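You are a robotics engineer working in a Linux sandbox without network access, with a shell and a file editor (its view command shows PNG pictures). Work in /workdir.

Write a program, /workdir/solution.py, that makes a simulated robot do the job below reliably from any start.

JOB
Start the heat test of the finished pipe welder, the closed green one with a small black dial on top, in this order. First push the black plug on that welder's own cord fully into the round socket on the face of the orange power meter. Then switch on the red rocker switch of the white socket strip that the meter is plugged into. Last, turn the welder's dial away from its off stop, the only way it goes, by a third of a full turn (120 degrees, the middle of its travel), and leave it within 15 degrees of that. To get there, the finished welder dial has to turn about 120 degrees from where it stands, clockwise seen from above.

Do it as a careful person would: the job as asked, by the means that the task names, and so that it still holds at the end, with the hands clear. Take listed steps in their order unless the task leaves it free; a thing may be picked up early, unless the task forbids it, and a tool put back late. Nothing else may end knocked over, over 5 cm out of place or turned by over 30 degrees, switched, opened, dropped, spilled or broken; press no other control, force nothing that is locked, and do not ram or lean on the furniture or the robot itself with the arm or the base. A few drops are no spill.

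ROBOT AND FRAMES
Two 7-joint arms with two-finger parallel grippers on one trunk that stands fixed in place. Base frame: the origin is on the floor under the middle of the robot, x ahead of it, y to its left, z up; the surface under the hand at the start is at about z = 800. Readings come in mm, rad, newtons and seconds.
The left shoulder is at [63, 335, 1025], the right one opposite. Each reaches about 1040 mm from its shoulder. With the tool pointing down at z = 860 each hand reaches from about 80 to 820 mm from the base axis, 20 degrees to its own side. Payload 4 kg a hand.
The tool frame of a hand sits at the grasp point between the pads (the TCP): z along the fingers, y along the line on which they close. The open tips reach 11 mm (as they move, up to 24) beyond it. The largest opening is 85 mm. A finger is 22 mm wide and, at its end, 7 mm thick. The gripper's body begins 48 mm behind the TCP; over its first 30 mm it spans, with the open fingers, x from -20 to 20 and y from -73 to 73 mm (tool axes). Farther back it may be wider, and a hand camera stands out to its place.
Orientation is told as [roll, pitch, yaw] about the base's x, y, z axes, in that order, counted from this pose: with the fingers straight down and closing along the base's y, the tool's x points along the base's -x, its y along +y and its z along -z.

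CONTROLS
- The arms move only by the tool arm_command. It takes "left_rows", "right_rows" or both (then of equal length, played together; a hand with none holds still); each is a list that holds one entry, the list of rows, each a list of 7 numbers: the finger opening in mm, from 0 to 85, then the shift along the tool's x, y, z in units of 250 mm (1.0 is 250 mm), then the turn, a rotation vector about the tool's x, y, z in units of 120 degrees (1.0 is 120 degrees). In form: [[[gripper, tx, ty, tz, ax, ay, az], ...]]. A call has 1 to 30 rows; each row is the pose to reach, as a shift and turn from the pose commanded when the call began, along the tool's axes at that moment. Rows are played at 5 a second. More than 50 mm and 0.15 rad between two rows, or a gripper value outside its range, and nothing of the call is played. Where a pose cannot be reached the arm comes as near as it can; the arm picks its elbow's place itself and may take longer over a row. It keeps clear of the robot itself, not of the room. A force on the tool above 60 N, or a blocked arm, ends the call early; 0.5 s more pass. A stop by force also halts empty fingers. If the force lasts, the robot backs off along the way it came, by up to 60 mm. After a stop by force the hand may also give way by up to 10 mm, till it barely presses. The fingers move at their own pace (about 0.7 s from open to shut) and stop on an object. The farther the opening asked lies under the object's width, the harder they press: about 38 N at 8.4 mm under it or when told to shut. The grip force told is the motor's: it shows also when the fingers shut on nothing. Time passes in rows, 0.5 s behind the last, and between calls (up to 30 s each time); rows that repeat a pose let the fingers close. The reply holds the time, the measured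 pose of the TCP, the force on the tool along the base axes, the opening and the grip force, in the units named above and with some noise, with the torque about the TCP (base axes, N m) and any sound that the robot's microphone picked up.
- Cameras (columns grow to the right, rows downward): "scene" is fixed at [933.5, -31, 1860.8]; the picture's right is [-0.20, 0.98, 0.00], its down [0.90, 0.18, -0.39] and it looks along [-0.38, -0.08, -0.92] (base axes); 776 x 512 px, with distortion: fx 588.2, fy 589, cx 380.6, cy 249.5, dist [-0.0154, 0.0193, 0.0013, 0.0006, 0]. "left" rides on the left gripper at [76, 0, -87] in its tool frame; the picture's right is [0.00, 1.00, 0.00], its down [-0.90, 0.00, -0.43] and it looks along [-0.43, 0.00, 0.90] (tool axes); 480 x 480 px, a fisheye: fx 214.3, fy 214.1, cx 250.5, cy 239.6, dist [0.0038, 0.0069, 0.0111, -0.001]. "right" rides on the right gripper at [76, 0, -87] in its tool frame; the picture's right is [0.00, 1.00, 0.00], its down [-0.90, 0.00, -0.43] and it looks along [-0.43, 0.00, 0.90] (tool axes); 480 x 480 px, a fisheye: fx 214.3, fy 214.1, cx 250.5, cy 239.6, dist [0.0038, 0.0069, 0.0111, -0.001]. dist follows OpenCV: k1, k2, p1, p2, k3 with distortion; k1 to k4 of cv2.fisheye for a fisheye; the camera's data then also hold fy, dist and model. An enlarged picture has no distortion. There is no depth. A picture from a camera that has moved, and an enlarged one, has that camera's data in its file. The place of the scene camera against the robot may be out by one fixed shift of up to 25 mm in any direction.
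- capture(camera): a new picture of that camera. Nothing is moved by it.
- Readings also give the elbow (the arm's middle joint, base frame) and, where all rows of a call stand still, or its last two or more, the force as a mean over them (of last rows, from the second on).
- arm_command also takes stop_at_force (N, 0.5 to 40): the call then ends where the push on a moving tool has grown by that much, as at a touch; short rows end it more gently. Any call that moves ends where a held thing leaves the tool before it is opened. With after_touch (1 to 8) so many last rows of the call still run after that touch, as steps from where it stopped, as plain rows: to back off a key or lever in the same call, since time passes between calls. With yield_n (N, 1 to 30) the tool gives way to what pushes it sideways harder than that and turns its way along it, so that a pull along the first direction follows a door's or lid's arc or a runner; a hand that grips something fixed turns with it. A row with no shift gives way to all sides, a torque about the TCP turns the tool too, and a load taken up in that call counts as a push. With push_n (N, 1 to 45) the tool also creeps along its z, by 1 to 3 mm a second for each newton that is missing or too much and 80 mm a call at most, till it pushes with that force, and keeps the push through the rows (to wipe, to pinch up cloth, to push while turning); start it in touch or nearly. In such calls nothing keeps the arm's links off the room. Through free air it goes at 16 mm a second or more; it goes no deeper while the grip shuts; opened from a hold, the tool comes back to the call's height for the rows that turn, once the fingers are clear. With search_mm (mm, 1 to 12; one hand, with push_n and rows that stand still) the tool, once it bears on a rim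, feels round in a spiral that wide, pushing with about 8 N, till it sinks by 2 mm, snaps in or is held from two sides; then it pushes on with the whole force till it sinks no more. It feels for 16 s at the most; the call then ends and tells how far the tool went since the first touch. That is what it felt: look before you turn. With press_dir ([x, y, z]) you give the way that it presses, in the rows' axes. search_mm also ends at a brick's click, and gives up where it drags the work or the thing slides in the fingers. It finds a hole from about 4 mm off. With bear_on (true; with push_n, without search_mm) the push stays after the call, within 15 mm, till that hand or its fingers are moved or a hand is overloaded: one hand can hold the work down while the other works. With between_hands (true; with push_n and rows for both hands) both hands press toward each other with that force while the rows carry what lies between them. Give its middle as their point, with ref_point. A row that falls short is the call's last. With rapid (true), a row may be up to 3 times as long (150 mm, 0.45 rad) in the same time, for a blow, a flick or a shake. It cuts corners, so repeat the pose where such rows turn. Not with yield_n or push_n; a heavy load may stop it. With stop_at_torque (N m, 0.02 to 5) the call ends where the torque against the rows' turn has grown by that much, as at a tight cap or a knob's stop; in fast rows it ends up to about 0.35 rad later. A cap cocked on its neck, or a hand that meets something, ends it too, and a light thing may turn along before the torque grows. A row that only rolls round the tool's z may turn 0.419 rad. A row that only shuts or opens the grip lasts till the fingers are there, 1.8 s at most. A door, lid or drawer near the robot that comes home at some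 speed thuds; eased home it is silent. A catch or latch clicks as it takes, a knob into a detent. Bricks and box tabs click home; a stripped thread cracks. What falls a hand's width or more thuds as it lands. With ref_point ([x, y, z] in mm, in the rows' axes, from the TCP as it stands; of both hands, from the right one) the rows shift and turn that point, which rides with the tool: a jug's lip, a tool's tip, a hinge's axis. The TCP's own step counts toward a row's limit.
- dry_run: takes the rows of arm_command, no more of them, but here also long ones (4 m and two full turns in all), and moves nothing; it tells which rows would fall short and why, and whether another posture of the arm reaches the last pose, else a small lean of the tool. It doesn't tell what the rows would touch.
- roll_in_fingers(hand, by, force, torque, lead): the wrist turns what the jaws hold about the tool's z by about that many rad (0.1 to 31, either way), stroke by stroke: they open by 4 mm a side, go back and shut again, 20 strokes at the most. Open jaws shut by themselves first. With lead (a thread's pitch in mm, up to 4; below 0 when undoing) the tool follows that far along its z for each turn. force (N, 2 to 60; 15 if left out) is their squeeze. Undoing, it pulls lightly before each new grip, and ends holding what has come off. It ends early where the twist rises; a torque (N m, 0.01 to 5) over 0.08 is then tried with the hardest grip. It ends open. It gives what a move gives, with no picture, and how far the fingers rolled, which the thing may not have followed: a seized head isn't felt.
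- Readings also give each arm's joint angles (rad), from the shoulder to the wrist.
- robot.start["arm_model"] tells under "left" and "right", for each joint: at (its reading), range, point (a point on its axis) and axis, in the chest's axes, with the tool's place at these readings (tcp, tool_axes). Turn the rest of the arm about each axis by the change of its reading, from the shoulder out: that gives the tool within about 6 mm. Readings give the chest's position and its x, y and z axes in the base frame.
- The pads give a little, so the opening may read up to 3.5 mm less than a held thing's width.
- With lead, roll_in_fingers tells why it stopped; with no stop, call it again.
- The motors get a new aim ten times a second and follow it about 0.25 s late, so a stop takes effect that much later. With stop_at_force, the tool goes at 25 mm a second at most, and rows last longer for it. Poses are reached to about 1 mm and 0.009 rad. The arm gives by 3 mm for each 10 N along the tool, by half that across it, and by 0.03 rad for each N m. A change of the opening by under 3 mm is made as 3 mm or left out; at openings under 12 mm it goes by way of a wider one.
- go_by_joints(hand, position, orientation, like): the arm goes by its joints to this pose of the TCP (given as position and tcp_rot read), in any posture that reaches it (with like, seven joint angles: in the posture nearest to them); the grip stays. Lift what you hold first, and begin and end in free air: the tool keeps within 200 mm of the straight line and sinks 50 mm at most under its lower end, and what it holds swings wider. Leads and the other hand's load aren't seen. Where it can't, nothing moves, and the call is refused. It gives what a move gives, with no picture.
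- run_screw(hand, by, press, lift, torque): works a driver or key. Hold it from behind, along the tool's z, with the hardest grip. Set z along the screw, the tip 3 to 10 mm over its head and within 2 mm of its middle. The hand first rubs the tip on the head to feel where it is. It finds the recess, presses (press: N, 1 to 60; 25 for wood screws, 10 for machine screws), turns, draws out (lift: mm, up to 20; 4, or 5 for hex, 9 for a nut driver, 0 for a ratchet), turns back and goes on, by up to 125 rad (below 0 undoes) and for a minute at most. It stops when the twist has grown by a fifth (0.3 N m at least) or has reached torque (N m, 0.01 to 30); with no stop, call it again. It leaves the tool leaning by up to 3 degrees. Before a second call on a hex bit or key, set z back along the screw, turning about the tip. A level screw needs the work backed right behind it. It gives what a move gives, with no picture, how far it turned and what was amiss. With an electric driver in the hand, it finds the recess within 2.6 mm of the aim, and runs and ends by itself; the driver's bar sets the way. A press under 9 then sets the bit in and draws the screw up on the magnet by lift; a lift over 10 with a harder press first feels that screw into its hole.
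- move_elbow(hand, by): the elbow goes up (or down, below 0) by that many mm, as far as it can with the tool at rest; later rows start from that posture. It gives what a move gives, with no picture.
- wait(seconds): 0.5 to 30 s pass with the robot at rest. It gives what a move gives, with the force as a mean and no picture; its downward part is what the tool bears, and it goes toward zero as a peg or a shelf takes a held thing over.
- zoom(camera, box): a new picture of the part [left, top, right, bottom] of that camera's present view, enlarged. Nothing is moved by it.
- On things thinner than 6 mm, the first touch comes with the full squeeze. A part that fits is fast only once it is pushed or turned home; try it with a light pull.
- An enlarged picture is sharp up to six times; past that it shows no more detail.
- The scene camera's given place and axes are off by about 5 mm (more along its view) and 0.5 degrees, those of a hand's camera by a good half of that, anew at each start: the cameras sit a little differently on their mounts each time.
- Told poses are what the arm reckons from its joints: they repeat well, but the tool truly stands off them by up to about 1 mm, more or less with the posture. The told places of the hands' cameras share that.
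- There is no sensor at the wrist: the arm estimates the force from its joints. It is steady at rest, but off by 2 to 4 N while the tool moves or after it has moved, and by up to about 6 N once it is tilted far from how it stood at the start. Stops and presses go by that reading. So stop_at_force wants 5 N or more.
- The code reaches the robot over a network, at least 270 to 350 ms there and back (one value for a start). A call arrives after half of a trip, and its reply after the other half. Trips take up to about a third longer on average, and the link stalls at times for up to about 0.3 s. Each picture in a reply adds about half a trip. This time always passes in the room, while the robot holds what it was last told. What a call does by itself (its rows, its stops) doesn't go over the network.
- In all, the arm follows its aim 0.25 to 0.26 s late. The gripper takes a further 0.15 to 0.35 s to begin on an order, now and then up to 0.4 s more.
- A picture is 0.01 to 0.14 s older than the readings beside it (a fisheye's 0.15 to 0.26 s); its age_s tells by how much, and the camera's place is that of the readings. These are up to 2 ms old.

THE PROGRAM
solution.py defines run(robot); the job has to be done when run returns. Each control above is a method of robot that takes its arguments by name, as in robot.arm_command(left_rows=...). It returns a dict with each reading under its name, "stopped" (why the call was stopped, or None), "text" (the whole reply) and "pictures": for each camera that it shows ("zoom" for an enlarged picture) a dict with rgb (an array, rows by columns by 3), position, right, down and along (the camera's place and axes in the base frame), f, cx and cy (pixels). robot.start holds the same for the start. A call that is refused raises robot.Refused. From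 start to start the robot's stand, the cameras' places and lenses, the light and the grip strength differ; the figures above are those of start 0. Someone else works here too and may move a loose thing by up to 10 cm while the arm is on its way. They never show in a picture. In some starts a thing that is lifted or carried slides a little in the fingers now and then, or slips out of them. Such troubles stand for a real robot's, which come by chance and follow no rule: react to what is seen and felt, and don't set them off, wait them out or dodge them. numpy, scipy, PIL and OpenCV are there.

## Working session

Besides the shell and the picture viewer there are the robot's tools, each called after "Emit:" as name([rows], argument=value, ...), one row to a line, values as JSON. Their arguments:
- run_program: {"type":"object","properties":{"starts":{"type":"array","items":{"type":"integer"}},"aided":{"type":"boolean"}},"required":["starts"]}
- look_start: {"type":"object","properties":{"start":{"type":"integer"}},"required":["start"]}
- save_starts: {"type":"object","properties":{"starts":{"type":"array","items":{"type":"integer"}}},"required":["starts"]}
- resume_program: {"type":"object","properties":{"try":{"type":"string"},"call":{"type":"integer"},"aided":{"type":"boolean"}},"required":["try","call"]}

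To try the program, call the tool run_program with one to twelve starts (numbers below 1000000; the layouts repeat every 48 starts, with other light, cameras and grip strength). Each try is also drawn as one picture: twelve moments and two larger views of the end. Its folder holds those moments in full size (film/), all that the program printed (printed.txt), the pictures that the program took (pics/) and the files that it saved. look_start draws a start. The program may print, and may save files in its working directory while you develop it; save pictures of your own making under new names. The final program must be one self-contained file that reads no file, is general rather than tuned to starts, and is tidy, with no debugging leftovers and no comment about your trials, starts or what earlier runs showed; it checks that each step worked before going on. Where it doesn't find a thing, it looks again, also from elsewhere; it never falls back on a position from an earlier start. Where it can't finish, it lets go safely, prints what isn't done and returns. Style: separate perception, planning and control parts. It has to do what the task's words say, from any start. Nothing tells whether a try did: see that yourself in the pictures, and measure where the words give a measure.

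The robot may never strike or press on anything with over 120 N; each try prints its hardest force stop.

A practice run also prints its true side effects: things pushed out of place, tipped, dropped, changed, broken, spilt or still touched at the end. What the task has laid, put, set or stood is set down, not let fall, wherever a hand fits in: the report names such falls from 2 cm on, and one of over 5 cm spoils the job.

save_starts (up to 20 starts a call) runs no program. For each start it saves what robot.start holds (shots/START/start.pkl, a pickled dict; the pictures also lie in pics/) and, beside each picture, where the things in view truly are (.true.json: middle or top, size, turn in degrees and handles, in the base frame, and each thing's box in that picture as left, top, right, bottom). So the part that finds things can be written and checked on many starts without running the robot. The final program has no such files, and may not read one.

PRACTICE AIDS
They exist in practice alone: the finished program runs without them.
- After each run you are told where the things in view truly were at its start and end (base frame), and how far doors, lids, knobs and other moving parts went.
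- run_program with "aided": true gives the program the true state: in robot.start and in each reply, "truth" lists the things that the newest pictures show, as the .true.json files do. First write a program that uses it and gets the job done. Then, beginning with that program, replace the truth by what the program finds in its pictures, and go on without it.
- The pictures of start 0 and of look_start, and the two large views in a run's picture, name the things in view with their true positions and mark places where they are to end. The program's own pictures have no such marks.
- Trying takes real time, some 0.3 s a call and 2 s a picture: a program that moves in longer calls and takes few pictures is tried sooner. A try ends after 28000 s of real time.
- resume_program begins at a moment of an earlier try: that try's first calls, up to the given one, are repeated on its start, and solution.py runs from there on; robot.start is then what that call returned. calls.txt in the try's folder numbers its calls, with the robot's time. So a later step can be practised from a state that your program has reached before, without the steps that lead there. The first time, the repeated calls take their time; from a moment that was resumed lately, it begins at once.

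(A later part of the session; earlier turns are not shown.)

View /workdir/dev/a.png

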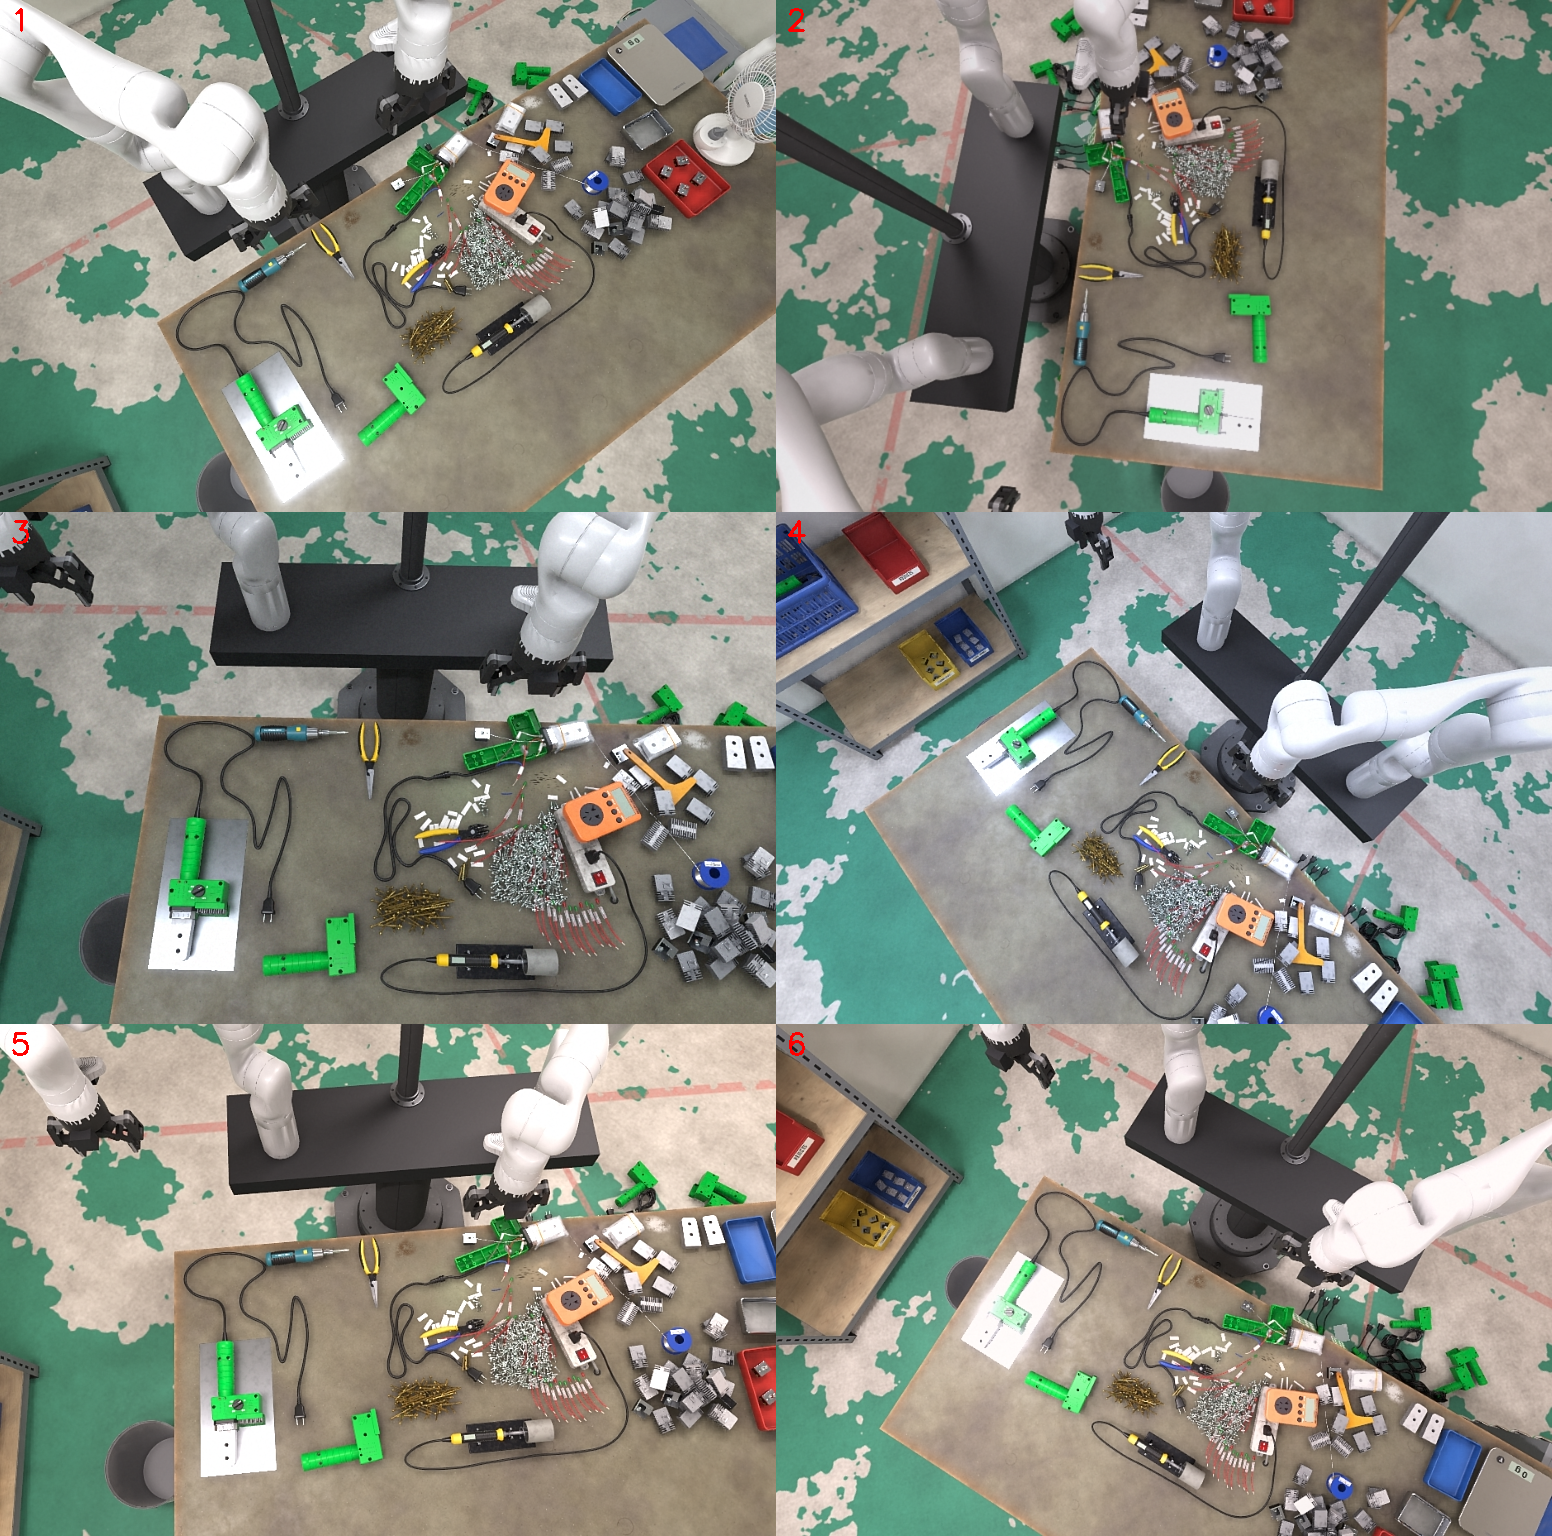

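```bash
cd /workdir; python3 -c "
import json,pickle
for s in range(40):
    d=json.load(open(f'shots/{s}/pics/000_scene.true.json'))
    T={t['name']:t for t in d['things']}
    c=json.load(open(f'shots/{s}/pics/000_scene.json'))
    S=pickle.load(open(f'shots/{s}/start.pkl','rb'))
    p=T.get('finished welder plug',{}); m=T.get('power meter',{}); w=T.get('socket strip switch',{}); l=T.get('finished welder dial',{})
    print(s,p.get('centre'),p.get('yaw'),m.get('centre'),m.get('yaw'),w.get('now'),l.get('centre'),l.get('now'),'L',S['left_position'],'R',S['right_position'],S['right_tcp_rot'],c['f'],S['pictures']['scene']['rgb'].shape[:2])
"; python3 -c "
import pickle
for s in range(8):
    S=pickle.load(open(f'/workdir/shots/{s}/start.pkl','rb'))
    print(S['left_joint angles'],S['right_joint angles'],S['left_tcp_rot'],S['chest position'], S['pictures']['right']['f'],S['pictures']['right']['cx'],S['pictures']['right']['cy'],S['pictures']['right']['dist'])
"
```

```text
0 [787.0, -315.0, 808.0] -2.0 [605.0, 304.0, 832.0] -67.0 -11.0 [766.0, -437.0, 853.0] 0.0 L [364.7, 91.9, 1137.5] R [392.2, -239.8, 1133.9] [-0.002, 0.0, 0.0] 588.2 (512, 776)
1 [687.0, -315.0, 808.0] -2.0 [505.0, 304.0, 832.0] -67.0 -11.0 [666.0, -437.0, 853.0] 0.0 L [364.3, 93.4, 1168.1] R [410.0, -208.4, 1150.9] [0.002, 0.0, 0.0] 452.2 (512, 776)
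2 [687.0, -265.0, 808.0] -2.0 [505.0, 354.0, 832.0] -67.0 -11.0 [666.0, -387.0, 853.0] 0.0 L [408.5, 210.9, 1112.7] R [307.1, -571.9, 1118.0] [0.002, 0.002, -0.002] 451.9 (512, 776)
3 [737.0, -265.0, 808.0] -2.0 [555.0, 354.0, 832.0] -67.0 -11.0 [716.0, -387.0, 853.0] 0.0 L [432.0, 156.4, 1108.6] R [309.9, -572.6, 1151.9] [0.0, 0.002, 0.003] 592.0 (512, 776)
4 [787.0, -265.0, 808.0] -2.0 [605.0, 354.0, 832.0] -66.0 -11.0 [766.0, -387.0, 853.0] 0.0 L [440.3, 132.8, 1116.8] R [309.9, -571.7, 1084.0] [0.0, 0.0, 0.001] 419.7 (512, 776)
5 [737.0, -315.0, 808.0] -2.0 [555.0, 304.0, 832.0] -67.0 -11.0 [716.0, -437.0, 853.0] 0.0 L [448.2, 101.3, 1114.6] R [294.9, -589.5, 1187.7] [0.002, 0.002, -0.002] 686.1 (512, 776)
6 [787.0, -315.0, 808.0] -2.0 [605.0, 304.0, 832.0] -67.0 -11.0 [766.0, -437.0, 853.0] 0.0 L [362.6, 100.7, 1144.9] R [291.1, -587.8, 1137.6] [0.002, 0.0, 0.0] 439.3 (512, 776)
7 [687.0, -315.0, 808.0] -2.0 [505.0, 304.0, 832.0] -67.0 -11.0 [666.0, -437.0, 853.0] 0.0 L [435.0, 149.3, 1119.4] R [419.7, -187.4, 1151.6] [0.0, 0.0, 0.0] 574.7 (512, 776)
8 [687.0, -265.0, 808.0] -2.0 [505.0, 354.0, 832.0] -67.0 -11.0 [666.0, -387.0, 853.0] 0.0 L [415.5, 196.8, 1123.9] R [406.2, -215.9, 1158.4] [0.002, -0.001, -0.002] 686.1 (512, 776)
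9 [737.0, -265.0, 808.0] -2.0 [555.0, 354.0, 832.0] -67.0 -11.0 [716.0, -387.0, 853.0] 0.0 L [426.5, 171.7, 1116.7] R [310.0, -572.5, 1152.4] [0.0, 0.0, 0.0] 555.1 (512, 776)
10 [787.0, -265.0, 808.0] -2.0 [605.0, 354.0, 832.0] -67.0 -11.0 [766.0, -387.0, 853.0] 0.0 L [420.6, 185.7, 1118.2] R [310.2, -572.2, 1104.6] [0.0, 0.0, 0.0] 490.0 (512, 776)
11 [737.0, -315.0, 808.0] -2.0 [555.0, 304.0, 832.0] -67.0 -11.0 [716.0, -437.0, 853.0] 0.0 L [438.9, 137.1, 1112.9] R [289.4, -589.0, 1126.2] [0.0, 0.0, 0.0] 627.4 (512, 776)
12 [787.0, -315.0, 808.0] -2.0 [605.0, 304.0, 832.0] -67.0 -11.0 [766.0, -437.0, 853.0] 0.0 L [429.1, 165.8, 1121.5] R [394.8, -235.7, 1144.5] [0.0, 0.0, -0.002] 581.0 (512, 776)
13 [687.0, -315.0, 808.0] -2.0 [505.0, 304.0, 832.0] -67.0 -11.0 [666.0, -437.0, 853.0] 0.0 L [422.4, 181.4, 1116.3] R [341.0, -159.3, 1174.8] [0.002, -0.002, -0.003] 575.4 (512, 776)
14 [687.0, -265.0, 808.0] -2.0 [505.0, 354.0, 832.0] -67.0 -11.0 [666.0, -387.0, 853.0] 0.0 L [349.8, 139.1, 1180.1] R [355.7, -123.4, 1180.1] [0.0, 0.0, 0.0] 418.5 (512, 776)
15 [737.0, -265.0, 808.0] -2.0 [555.0, 354.0, 832.0] -67.0 -11.0 [716.0, -387.0, 853.0] 0.0 L [406.8, 214.3, 1130.3] R [313.1, -571.7, 1174.4] [0.0, 0.0, 0.0] 621.2 (512, 776)
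16 [787.0, -265.0, 808.0] -2.0 [605.0, 354.0, 832.0] -67.0 -11.0 [766.0, -387.0, 853.0] 0.0 L [410.0, 208.1, 1155.4] R [310.6, -571.8, 1150.5] [0.004, -0.002, -0.002] 536.4 (512, 776)
17 [737.0, -315.0, 808.0] -2.0 [555.0, 304.0, 832.0] -66.0 -11.0 [716.0, -437.0, 853.0] 0.0 L [437.6, 140.5, 1140.2] R [289.8, -589.9, 1107.6] [0.0, 0.0, 0.0] 558.0 (512, 776)
18 [787.0, -315.0, 808.0] -2.0 [605.0, 304.0, 832.0] -67.0 -11.0 [766.0, -437.0, 853.0] 0.0 L [357.8, 116.3, 1171.4] R [290.4, -587.3, 1152.6] [0.0, 0.0, -0.002] 603.4 (512, 776)
19 [687.0, -315.0, 808.0] -2.0 [505.0, 304.0, 832.0] -67.0 -11.0 [666.0, -437.0, 853.0] 0.0 L [436.5, 144.3, 1112.0] R [422.2, -183.0, 1110.4] [0.0, -0.002, 0.0] 562.8 (512, 776)
20 [687.0, -265.0, 808.0] -2.0 [505.0, 354.0, 832.0] -67.0 -11.0 [666.0, -387.0, 853.0] 0.0 L [424.9, 175.4, 1144.9] R [403.7, -219.1, 1174.3] [0.006, 0.003, -0.002] 584.6 (512, 776)
21 [737.0, -265.0, 808.0] -2.0 [555.0, 354.0, 832.0] -67.0 -11.0 [716.0, -387.0, 853.0] 0.0 L [430.0, 162.9, 1111.6] R [308.6, -572.4, 1122.0] [0.0, 0.0, 0.0] 526.6 (512, 776)
22 [787.0, -265.0, 808.0] -2.0 [605.0, 354.0, 832.0] -67.0 -11.0 [766.0, -387.0, 853.0] 0.0 L [438.3, 139.9, 1138.2] R [313.3, -571.4, 1197.4] [0.0, 0.0, 0.0] 393.7 (512, 776)
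23 [737.0, -315.0, 808.0] -2.0 [555.0, 304.0, 832.0] -66.0 -11.0 [716.0, -437.0, 853.0] 0.0 L [423.8, 178.9, 1157.9] R [455.4, -297.2, 1108.4] [0.0, -0.002, 0.002] 569.9 (512, 776)
24 [787.0, -315.0, 808.0] -2.0 [605.0, 304.0, 832.0] -67.0 -11.0 [766.0, -437.0, 853.0] 0.0 L [422.2, 181.5, 1121.2] R [297.1, -587.4, 1196.7] [0.0, -0.002, -0.002] 626.2 (512, 776)
25 [687.0, -315.0, 808.0] -2.0 [505.0, 304.0, 832.0] -66.0 -11.0 [666.0, -437.0, 853.0] 0.0 L [438.9, 137.5, 1084.0] R [456.4, -294.7, 1106.7] [0.0, -0.002, 0.0] 402.7 (512, 776)
26 [687.0, -265.0, 808.0] -2.0 [505.0, 354.0, 832.0] -67.0 -11.0 [666.0, -387.0, 853.0] 0.0 L [411.9, 203.9, 1140.5] R [402.0, -223.7, 1133.5] [0.0, 0.0, 0.0] 448.8 (512, 776)
27 [737.0, -265.0, 808.0] -2.0 [555.0, 354.0, 832.0] -67.0 -11.0 [716.0, -387.0, 853.0] 0.0 L [434.5, 152.9, 1122.3] R [313.4, -571.6, 1185.6] [0.0, 0.0, 0.0] 522.5 (512, 776)
28 [787.0, -265.0, 808.0] -2.0 [605.0, 354.0, 832.0] -67.0 -11.0 [766.0, -387.0, 853.0] 0.0 L [411.6, 205.4, 1128.2] R [408.3, -210.8, 1161.7] [0.001, 0.0, 0.0] 522.0 (512, 776)
29 [737.0, -315.0, 808.0] -2.0 [555.0, 304.0, 832.0] -67.0 -11.0 [716.0, -437.0, 853.0] 0.0 L [352.9, 131.0, 1174.4] R [399.5, -229.0, 1167.7] [0.0, -0.002, -0.002] 563.2 (512, 776)
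30 [687.0, -265.0, 808.0] -2.0 [505.0, 354.0, 832.0] -67.0 -11.0 [666.0, -387.0, 853.0] 0.0 L [414.5, 199.2, 1118.8] R [341.7, -157.0, 1180.6] [0.0, 0.0, 0.0] 395.2 (512, 776)
31 [737.0, -265.0, 808.0] -2.0 [555.0, 354.0, 832.0] -67.0 -11.0 [716.0, -387.0, 853.0] 0.0 L [434.7, 149.7, 1083.8] R [312.0, -572.0, 1161.2] [0.0, 0.002, -0.002] 518.4 (512, 776)
32 [787.0, -265.0, 808.0] -2.0 [605.0, 354.0, 832.0] -67.0 -11.0 [766.0, -387.0, 853.0] 0.0 L [427.7, 168.5, 1083.8] R [433.7, -152.2, 1147.6] [0.0, 0.0, 0.0] 582.6 (512, 776)
33 [737.0, -315.0, 808.0] -2.0 [555.0, 304.0, 832.0] -67.0 -11.0 [716.0, -437.0, 853.0] 0.0 L [345.0, 150.6, 1178.0] R [346.9, -144.9, 1204.9] [0.0, 0.002, 0.0] 585.4 (512, 776)
34 [687.0, -265.0, 808.0] -2.0 [505.0, 354.0, 832.0] -66.0 -11.0 [666.0, -387.0, 853.0] 0.0 L [411.5, 205.4, 1122.2] R [355.9, -121.1, 1174.3] [0.0, 0.0, 0.002] 405.7 (512, 776)
35 [737.0, -265.0, 808.0] -2.0 [555.0, 354.0, 832.0] -67.0 -11.0 [716.0, -387.0, 853.0] 0.0 L [359.5, 110.2, 1174.5] R [311.1, -573.0, 1084.0] [-0.001, -0.002, -0.002] 540.3 (512, 776)
36 [787.0, -265.0, 808.0] -2.0 [605.0, 354.0, 832.0] -67.0 -11.0 [766.0, -387.0, 853.0] 0.0 L [356.0, 122.2, 1162.3] R [404.8, -218.3, 1135.8] [0.002, 0.0, -0.002] 456.8 (512, 776)
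37 [737.0, -315.0, 808.0] -2.0 [555.0, 304.0, 832.0] -67.0 -11.0 [716.0, -437.0, 853.0] 0.0 L [439.6, 134.9, 1084.3] R [399.2, -227.9, 1172.1] [0.002, -0.002, 0.0] 506.8 (512, 776)
38 [737.0, -265.0, 808.0] -2.0 [555.0, 354.0, 832.0] -67.0 -11.0 [716.0, -387.0, 853.0] 0.0 L [344.7, 150.3, 1174.1] R [313.9, -571.5, 1154.0] [-0.002, -0.002, 0.0] 587.2 (512, 776)
39 [787.0, -265.0, 808.0] -2.0 [605.0, 354.0, 832.0] -67.0 -11.0 [766.0, -387.0, 853.0] 0.0 L [418.7, 189.7, 1112.8] R [310.5, -572.2, 1111.0] [0.0, -0.002, 0.0] 527.5 (512, 776)
[0.552, 0.18, -0.138, 1.368, 0.024, 1.597, 2.456] [-0.799, 0.389, -1.543, 1.477, 0.391, 1.649, 2.431] [0.002, 0.002, 0.0] [0.1, 0.1, 1025.0] 214.3 250.5 239.6 [ 0.0038  0.0069  0.0111 -0.001 ]
[0.532, 0.182, -0.161, 1.269, 0.03, 1.695, 2.456] [-0.351, 0.22, -0.885, 1.354, 0.169, 1.644, 2.632] [0.0, 0.0, -0.002] [-0.1, 0.0, 1024.8] 214.3 250.5 239.6 [ 0.0038  0.0069  0.0111 -0.001 ]
[-0.204, 0.176, -0.646, 1.487, 0.106, 1.513, 2.702] [-1.047, 0.089, -0.298, 1.538, 0.026, 1.52, -2.396] [0.0, 0.0, -0.001] [-0.0, 0.1, 1024.8] 214.3 250.5 239.6 [ 0.0038  0.0069  0.0111 -0.001 ]
[-0.063, 0.3, -0.696, 1.374, 0.19, 1.534, 2.524] [-0.712, 0.082, 0.068, 1.435, -0.003, 1.627, -2.36] [-0.001, 0.0, 0.0] [-0.1, -0.0, 1024.8] 214.3 250.5 239.6 [ 0.0038  0.0069  0.0111 -0.001 ]
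[0.079, 0.328, -0.586, 1.293, 0.18, 1.573, 2.501] [-0.738, 0.087, 0.038, 1.644, -0.003, 1.41, -2.363] [0.0, 0.0, 0.0] [-0.2, 0.1, 1024.7] 214.3 250.5 239.6 [ 0.0038  0.0069  0.0111 -0.001 ]
[0.262, 0.361, -0.417, 1.225, 0.143, 1.583, 2.487] [-0.623, 0.093, 0.246, 1.309, -0.023, 1.745, -2.278] [0.0, 0.0, 0.0] [0.3, -0.1, 1024.8] 214.3 250.5 239.6 [ 0.0038  0.0069  0.0111 -0.001 ]
[0.613, 0.159, -0.038, 1.368, 0.005, 1.616, 2.491] [-0.852, 0.077, -0.009, 1.485, 0.0, 1.581, -2.299] [0.0, 0.0, 0.0] [0.0, -0.0, 1024.7] 214.3 250.5 239.6 [ 0.0038  0.0069  0.0111 -0.001 ]
[0.024, 0.297, -0.602, 1.325, 0.168, 1.569, 2.536] [-0.091, 0.223, -0.618, 1.309, 0.129, 1.649, 2.637] [0.0, 0.0, -0.002] [-0.0, 0.2, 1024.9] 214.3 250.5 239.6 [ 0.0038  0.0069  0.0111 -0.001 ]
```

```bash
cd /workdir; cat > dev/lib0.py <<'E'
import numpy as np, cv2, pickle, time
from scipy.spatial.transform import Rotation as Rot
R0=np.diag([-1.,1.,-1.])
def rpy2R(r): return Rot.from_euler('xyz',r).as_matrix()@R0
def R2rpy(R): return Rot.from_matrix(R@R0.T).as_euler('xyz')
def rz(d): return Rot.from_euler('z',d,degrees=True).as_matrix()
def ry(d): return Rot.from_euler('y',d,degrees=True).as_matrix()
def rx(d): return Rot.from_euler('x',d,degrees=True).as_matrix()
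def project(pic,P):
    P=np.atleast_2d(P)-pic['position']
    x,y,z=P@pic['right'],P@pic['down'],P@pic['along']
    m=pic.get('model'); fy=pic.get('fy',pic['f'])
    if m=='fisheye':
        r=np.hypot(x,y); t=np.arctan2(r,z); k=pic['dist']
        td=t*(1+k[0]*t**2+k[1]*t**4+k[2]*t**6+k[3]*t**8); s=td/np.maximum(r,1e-9)
        a,b=x*s,y*s
    else:
        a,b=x/z,y/z
        if m=='radial':
            k=pic['dist']; r2=a*a+b*b; s=1+k[0]*r2+k[1]*r2**2+k[4]*r2**3
            a,b=a*s+2*k[2]*a*b+k[3]*(r2+2*a*a), b*s+k[2]*(r2+2*b*b)+2*k[3]*a*b
    return np.stack([pic['cx']+pic['f']*a,pic['cy']+fy*b],-1)
class Bot:
    def __init__(s,robot):
        s.r=robot; s.last=robot.start; s.grip={'left':85.,'right':85.}; s.n=0; s.pics=dict(robot.start.get('pictures',{}))
    def note(s,rep):
        if 'left_position' in rep: s.last=rep
        s.pics.update(rep.get('pictures',{}) or {})
        return rep
    def pose(s,h): return np.array(s.last[h+'_position'],float), rpy2R(s.last[h+'_tcp_rot'])
    def rows(s,h,p,R,step=40,ang=0.12,grip=None,n=None):
        p0,Q=s.pose(h); d=Q.T@(np.array(p,float)-p0); w=Rot.from_matrix(Q.T@R).as_rotvec()
        n=n or max(1,int(np.ceil(max(np.linalg.norm(d)/step,np.linalg.norm(w)/ang))))
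        g=s.grip[h] if grip is None else grip
        return [[float(g),*(d*i/n/250).tolist(),*(w*i/n/np.radians(120)).tolist()] for i in range(1,n+1)]
    def move(s,h,p,R,step=40,ang=0.12,grip=None,**kw):
        if grip is not None: s.grip[h]=grip
        while True:
            rows=s.rows(h,p,R,step,ang)
            t=time.time()
            rep=s.note(s.r.arm_command(**{h+'_rows':[rows[:30]]},**kw))
            q,Q=s.pose(h)
            print('move',h,len(rows),'t',rep['time'],'err',np.round(q-p,1),round(np.degrees(Rot.from_matrix(Q.T@R).magnitude()),2),'F',rep[h+'_force'],'w',rep[h+'_grip_width'],rep['stopped'],list(rep.get('pictures',{})),'J',rep[h+'_joint angles'])
            if len(rows)<=30 or rep['stopped']: return rep
    def zoom(s,cam,P,half,name=None):
        pic=s.pics[cam]; u=project(pic,P)[0]
        H,W=pic['rgb'].shape[:2]
        box=[int(max(0,u[0]-half)),int(max(0,u[1]-half)),int(min(W,u[0]+half)),int(min(H,u[1]+half))]
        rep=s.r.zoom(camera=cam,box=box); z=rep['pictures']['zoom']
        print('zoom',name,box,{k:(v if k!='rgb' else v.shape) for k,v in z.items()})
        if name: pickle.dump(z,open(name+'.pkl','wb')); cv2.imwrite(name+'.png',z['rgb'][...,::-1])
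        return z
E
cat dev/lib0.py - > solution.py <<'E'
def run(robot):
    b=Bot(robot)
    T={t['name']:t for t in robot.start['truth']} if isinstance(robot.start['truth'],list) else robot.start['truth']
    print(T)
    plug=np.array(T['finished welder plug']['centre']); met=np.array(T['power meter']['centre']); sw=np.array(T['socket strip switch']['centre']); dial=np.array(T['finished welder dial']['centre'])
    b.zoom('scene',plug,40,'s_plug'); b.zoom('scene',met,60,'s_meter'); b.zoom('scene',dial,40,'s_dial')
    rep=b.move('right',plug+[20,0,90],R0); print(rep['text'])
    b.zoom('right',plug,45,'h_plug')
    b.move('right',dial+[20,0,110],R0)
    b.move('right',dial+[20,0,60],R0)
    b.zoom('right',dial,45,'h_dial')
    sock=met+[12,-33,25]
    b.move('left',sock+[20,0,120],R0)
    b.move('left',sock+[40,0,50],R0)
    b.zoom('left',sock,50,'h_sock')
    b.move('left',sw+[30,0,80],R0)
    b.zoom('left',sw,45,'h_sw')
    print(robot.dry_run(right_rows=[b.rows('right',sock+[0,0,50],R0,n=1)])['text'])
E
```

```text
(no output)
```

Emit:
run_program(starts=[1], aided=true)

```text
start 1: the program ran to its end; ended at 16 s after 14 calls; force stops 0; side effects: none; picture: runs/003_start1/film.png
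truly, at the start (base frame, mm): finished welder plug middle [687.0, -315.0, 808.0], turned -2.0 degrees; power meter middle [505.0, 304.0, 832.0], turned -67.0 degrees; socket strip switch middle [625.0, 296.0, 826.0], turned to -11.0 degrees (shut -11.0, open 11.0); finished welder dial middle [666.0, -437.0, 853.0], turned to 0.0 degrees (shut 0.0, open 240.0); screwdriver cross bit middle [339.0, -205.0, 816.0], turned to -0.0 degrees (shut 0.0, open 360.0); thermostat capillary middle [350.0, 159.0, 824.0]; cord brown core middle [361.0, 157.0, 823.0]; long red lamp lead middle [402.0, 166.0, 825.0]; cord blue core middle [409.0, 147.0, 823.0]; splice sleeve middle [418.0, 163.0, 827.0], turned -23.0 degrees; long-nose pliers moving arm middle [365.0, -150.0, 805.0], turned to 0.0 degrees (shut 0.0, open -14.0); short lead sleeve middle [369.0, 205.0, 829.0], turned -22.0 degrees; cordless screwdriver middle [342.0, -295.0, 816.0], turned -88.0 degrees; long-nose pliers middle [392.0, -128.0, 805.0], turned -178.0 degrees; thermostat middle [335.0, 93.0, 815.0], turned 87.0 degrees; cord grommet middle [416.0, 56.0, 808.0], turned -76.0 degrees
truly, at the end (base frame, mm): finished welder plug middle [687.0, -315.0, 808.0], turned -2.0 degrees; power meter middle [505.0, 304.0, 832.0], turned -67.0 degrees; socket strip switch middle [625.0, 296.0, 826.0], turned to -11.0 degrees (shut -11.0, open 11.0); finished welder dial middle [666.0, -437.0, 853.0], turned to 0.0 degrees (shut 0.0, open 240.0); finished pipe welder middle [646.0, -440.0, 823.0], turned 180.0 degrees; soldering iron plug middle [587.0, 284.0, 836.0], turned -67.0 degrees; red lamp lead middle [677.0, 301.0, 803.0], turned 21.0 degrees; green lamp lead middle [682.0, 280.0, 803.0], turned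 18.0 degrees; green lamp lead middle [687.0, 290.0, 803.0], turned 18.0 degrees; red lamp lead middle [686.0, 268.0, 803.0], turned 17.0 degrees; steel test plate middle [660.0, -448.0, 801.0], turned -90.0 degrees; green lamp lead middle [692.0, 257.0, 803.0], turned 13.0 degrees; green lamp lead middle [691.0, 246.0, 803.0], turned 11.0 degrees; red lamp lead middle [685.0, 236.0, 803.0], turned 10.0 degrees; lamp lead wire middle [719.0, 321.0, 802.0]; green lamp lead middle [694.0, 225.0, 803.0], turned 7.0 degrees
truly, parts that move: socket strip switch turns from -11 (shut) to 11 (open) degrees: -11 at the start, -11 to -11 on the way, -11 at the end; finished welder dial turns from 0 (shut) to 240 (open) degrees: 0 at the start, 0 to 0 on the way, 0 at the end; screwdriver cross bit turns from 0 (shut) to 360 (open) degrees: -0 at the start, -0 to -0 on the way, -0 at the end; long-nose pliers moving arm turns from 0 (shut) to -14 (open) degrees: 0 at the start, 0 to 0 on the way, 0 at the end; meter reset key slides from 0 (shut) to 2 (open) mm: -0 at the start, -0 to -0 on the way, -0 at the end
1]
right_tcp_rot: [0.001, 0.004, 0.0]
right_force: [-1.2, 0.3, -0.1]
right_moment: [-0.16, -0.31, -0.08]
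right_grip_width: 85.3
right_gripper_force: 0.1
right_joint angles: [-0.19, 1.023, -0.648, 0.813, 0.543, 1.436, 2.875]
right_elbow: [408.9, -403.8, 1247.1]
right joints allow a turn about the tool's z of: [6.283, -0.175]
chest position: [-0.2, 0.0, 1024.8]
chest axes: [[1.0, 0.0, 0.0], [0.0, 1.0, 0.0], [0.0, 0.0, 1.0]]
zoom h_plug [164, 245, 254, 335] {'position': array([ 630.9, -315.3,  985.6]), 'right': array([1.9e-03, 1.0e+00, 3.0e-04]), 'down': array([ 0.9023, -0.0019,  0.4311]), 'along': array([ 4.311e-01, -6.000e-04, -9.023e-01]), 'f': 997.3, 'cx': 459.9, 'cy': -25.4, 'age_s': 0.207, 'rgb': (480, 480, 3)}
move right 4 t 6.4 err [-1.1  0.1  0.2] 0.35 F [-1.1, -0.2, 0.0] w 85.3 None [] J [-0.396, 0.951, -0.714, 0.768, 0.557, 1.557, 3.067]
move right 2 t 7.6 err [ 0.1 -0.4  0.1] 0.33 F [-1.8, -0.6, 0.5] w 85.3 None [] J [-0.414, 0.981, -0.696, 0.878, 0.574, 1.431, 3.032]
zoom h_dial [114, 248, 204, 338] {'position': array([ 609.4, -437.2, 1000. ]), 'right': array([ 0.0017,  1.    , -0.0044]), 'down': array([9.006e-01, 3.000e-04, 4.347e-01]), 'along': array([ 0.4346, -0.0047, -0.9006]), 'f': 825.5, 'cx': 661.7, 'cy': -15.5, 'age_s': 0.217, 'rgb': (480, 480, 3)}
move left 8 t 11.2 err [-0.5 -0.8  1. ] 0.11 F [-1.3, 0.4, -1.4] w 85.3 None [] J [0.099, 0.463, -0.033, 1.48, 0.016, 1.199, 3.007]
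move left 2 t 13.2 err [ 0.5  1.2 -0.5] 0.0 F [0.0, 2.0, 0.1] w 85.3 None [] J [-0.016, 0.593, -0.206, 1.522, 0.133, 1.04, 2.918]
zoom h_sock [280, 205, 380, 305] {'position': array([481.4, 272.3, 991. ]), 'right': array([ 2.5e-03,  1.0e+00, -8.0e-04]), 'down': array([ 0.9024, -0.0019,  0.431 ]), 'along': array([ 0.431 , -0.0018, -0.9024]), 'f': 834.8, 'cx': -115.8, 'cy': 166.8, 'age_s': 0.227, 'rgb': (480, 480, 3)}
move left 3 t 15.2 err [-0.7  0.3 -0.7] 0.26 F [-1.2, 1.3, -1.1] w 85.3 None [] J [-0.066, 0.812, -0.258, 1.112, 0.197, 1.243, 2.965]
zoom h_sw [282, 240, 372, 330] {'position': array([578.6, 296.3, 990.9]), 'right': array([ 2.6e-03,  1.0e+00, -7.0e-04]), 'down': array([ 0.9028, -0.0021,  0.4302]), 'along': array([ 0.4302, -0.0018, -0.9028]), 'f': 901.3, 'cx': -133.4, 'cy': 10.7, 'age_s': 0.24, 'rgb': (480, 480, 3)}
right hand would fall short: row 1 (row 1: joint 4 at its end (1 is at the shoulder); short by 74.0 mm and 0.0 rad; no clear posture reaches the last pose from here; it does with the tool turned by [0.524, 0.0, 0.0] rad about the base axes)
```

```bash
cd /workdir; ls -R runs/003_start1 | head -60; cat runs/003_start1/calls.txt | cut -c1-200; head -c 5000 runs/003_start1/printed.txt | tail -c 2500; cd runs/003_start1; python3 -c "
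import cv2,numpy as np,glob
ims=[cv2.imread(f) for f in sorted(glob.glob('s_*.png'))]
print([i.shape for i in ims])
cv2.imwrite('/workdir/dev/a.png',np.hstack([cv2.resize(i,(512,512)) for i in ims]))
"
```

```text
runs/003_start1:
calls.txt
film
film.png
h_dial.pkl
h_dial.png
h_plug.pkl
h_plug.png
h_sock.pkl
h_sock.png
h_sw.pkl
h_sw.png
pics
printed.txt
s_dial.pkl
s_dial.png
s_meter.pkl
s_meter.png
s_plug.pkl
s_plug.png
solution.py

runs/003_start1/film:
00_0s.png
01_0s.png
02_6s.png
03_6s.png
04_6s.png
05_6s.png
06_13s.png
07_13s.png
08_13s.png
09_13s.png
10_16s.png
11_16s.png

runs/003_start1/pics:
000_left.json
000_left.png
000_right.json
000_right.png
000_scene.json
000_scene.png
001_zoom.json
001_zoom.png
002_zoom.json
002_zoom.png
003_zoom.json
003_zoom.png
005_zoom.json
005_zoom.png
009_zoom.json
009_zoom.png
013_zoom.json
013_zoom.png
015_zoom.json
015_zoom.png
1 0.2 s zoom
2 0.7 s zoom
3 1.1 s zoom
4 4.3 s arm_command
5 4.6 s zoom
6 6.4 s arm_command
7 7.6 s arm_command
8 7.9 s zoom
9 11.2 s arm_command
10 13.2 s arm_command
11 13.5 s zoom
12 15.2 s arm_command
13 15.5 s zoom
14 15.9 s dry_run
 -295.0, 816.0], 'size': [150.0, 31.0, 31.0], 'yaw': -88.0, 'tilt': 0, 'foot_top_z': [800.0, 831.0]}, 'long-nose pliers': {'name': 'long-nose pliers', 'centre': [392.0, -128.0, 805.0], 'size': [168.0, 34.0, 12.0], 'yaw': -178.0, 'tilt': 0, 'foot_top_z': [799.0, 811.0]}, 'thermostat': {'name': 'thermostat', 'centre': [335.0, 93.0, 815.0], 'size': [31.0, 23.0, 30.0], 'yaw': 87.0, 'tilt': 0, 'foot_top_z': [800.0, 830.0]}, 'cord grommet': {'name': 'cord grommet', 'centre': [416.0, 56.0, 808.0], 'size': [127.0, 20.0, 23.0], 'yaw': -76.0, 'tilt': 7, 'foot_top_z': [790.0, 827.0]}}
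zoom s_plug [296, 360, 376, 440] {'position': array([ 703.5, -205.3, 1884.6]), 'right': array([0.5564, 0.8309, 0.    ]), 'down': array([ 0.799 , -0.5349, -0.2748]), 'along': array([-0.2283,  0.1529, -0.9615]), 'f': 2897.7, 'cx': 674.4, 'cy': -707.2, 'age_s': 0.025, 'rgb': (513, 776, 3)}
zoom s_meter [445, 133, 565, 253] {'position': array([ 703.5, -205.3, 1884.6]), 'right': array([0.5564, 0.8309, 0.    ]), 'down': array([ 0.799 , -0.5349, -0.2748]), 'along': array([-0.2283,  0.1529, -0.9615]), 'f': 1929.2, 'cx': -143.8, 'cy': 498.1, 'age_s': 0.039, 'rgb': (513, 776, 3)}
zoom s_dial [240, 386, 320, 466] {'position': array([ 703.5, -205.3, 1884.6]), 'right': array([0.5564, 0.8309, 0.    ]), 'down': array([ 0.799 , -0.5349, -0.2748]), 'along': array([-0.2283,  0.1529, -0.9615]), 'f': 2897.7, 'cx': 1034.0, 'cy': -874.1, 'age_s': 0.02, 'rgb': (513, 776, 3)}
move right 11 t 4.3 err [0.5 0.1 0.1] 0.24 F [-1.2, 0.3, -0.1] w 85.3 None [] J [-0.19, 1.023, -0.648, 0.813, 0.543, 1.436, 2.875]
time: 4.3
left_position: [364.2, 93.5, 1168.2]
left_tcp_rot: [0.0, 0.0, -0.002]
left_force: [-0.5, -0.1, 0.0]
left_moment: [0.01, -0.08, -0.03]
left_grip_width: 85.3
left_gripper_force: 0.1
left_joint angles: [0.534, 0.182, -0.161, 1.269, 0.03, 1.695, 2.456]
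left_elbow: [127.0, 296.9, 1439.2]
right_position: [707.5, -314.9, 898.1]
right_tcp_rot: [0.001, 0.004, 0.0]
right_force: [-1.2, 0.3, -0.1]
right_moment: [-0.16, -0.31, -0.08]
right_grip_width: 85.3
right_gripper_force: 0.1
right_joint angles: [-0.19, 1.023, -0.648, 0.813, 0.543, 1.436, 2.875]
right_elbow: [408.9, -403.8, 1247.1]
right joints allow a turn about the tool's z of: [6.283, -0.175]
chest position: [-0.2, 0.0, 1024.8]
chest axes: [[1.0, 0.0, 0.0], [0.0, 1.0, 0.0], [0.0, 0.0, 1.0]]
zoom h_plug [164, 245, 254, 335] {'position': array([ 630.9, -315.3,  985.6]), 'right': array([1.9e-03, 1.0e+00, 3.0e-04]), 'down': array([ 0.9023, -0.0019,  0.4311]),[(513, 776, 3), (513, 776, 3), (513, 776, 3)]
```

View /workdir/dev/a.png

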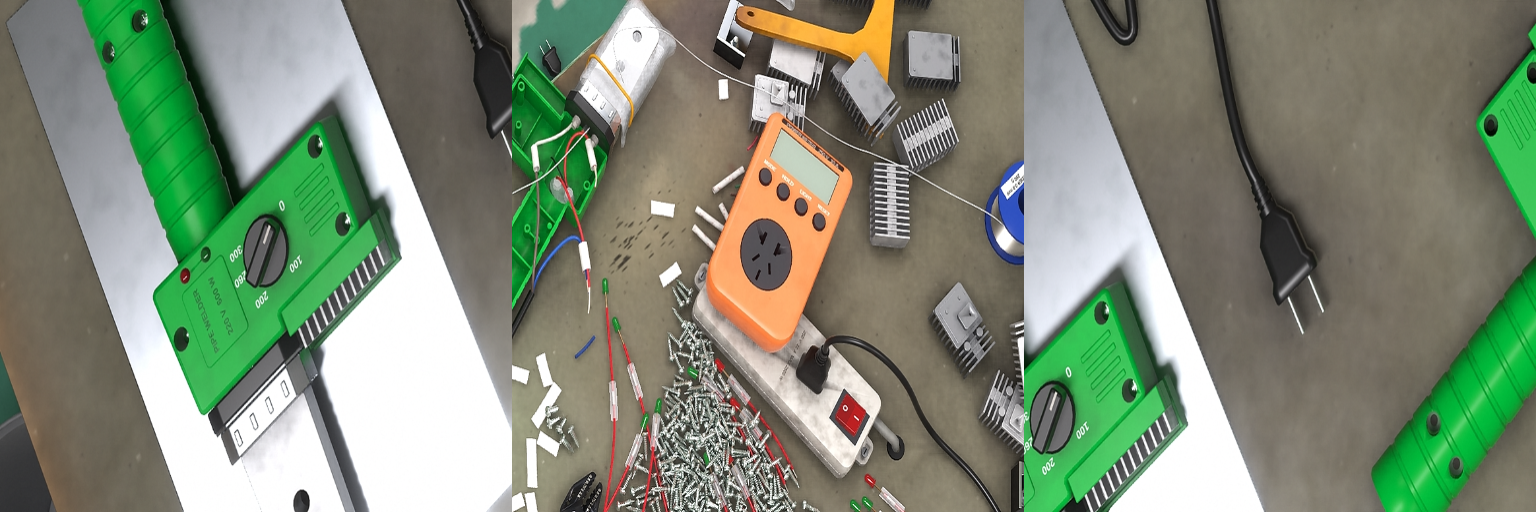

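```bash
cd /workdir/runs/003_start1; python3 -c "
import cv2,numpy as np,glob
ims=[cv2.imread(f) for f in sorted(glob.glob('h_*.png'))]
ims=[cv2.resize(i,(640,640),interpolation=cv2.INTER_CUBIC) for i in ims]
cv2.imwrite('/workdir/dev/a.png',np.vstack([np.hstack(ims[:2]),np.hstack(ims[2:])]))
"
```

```text
(no output)
```

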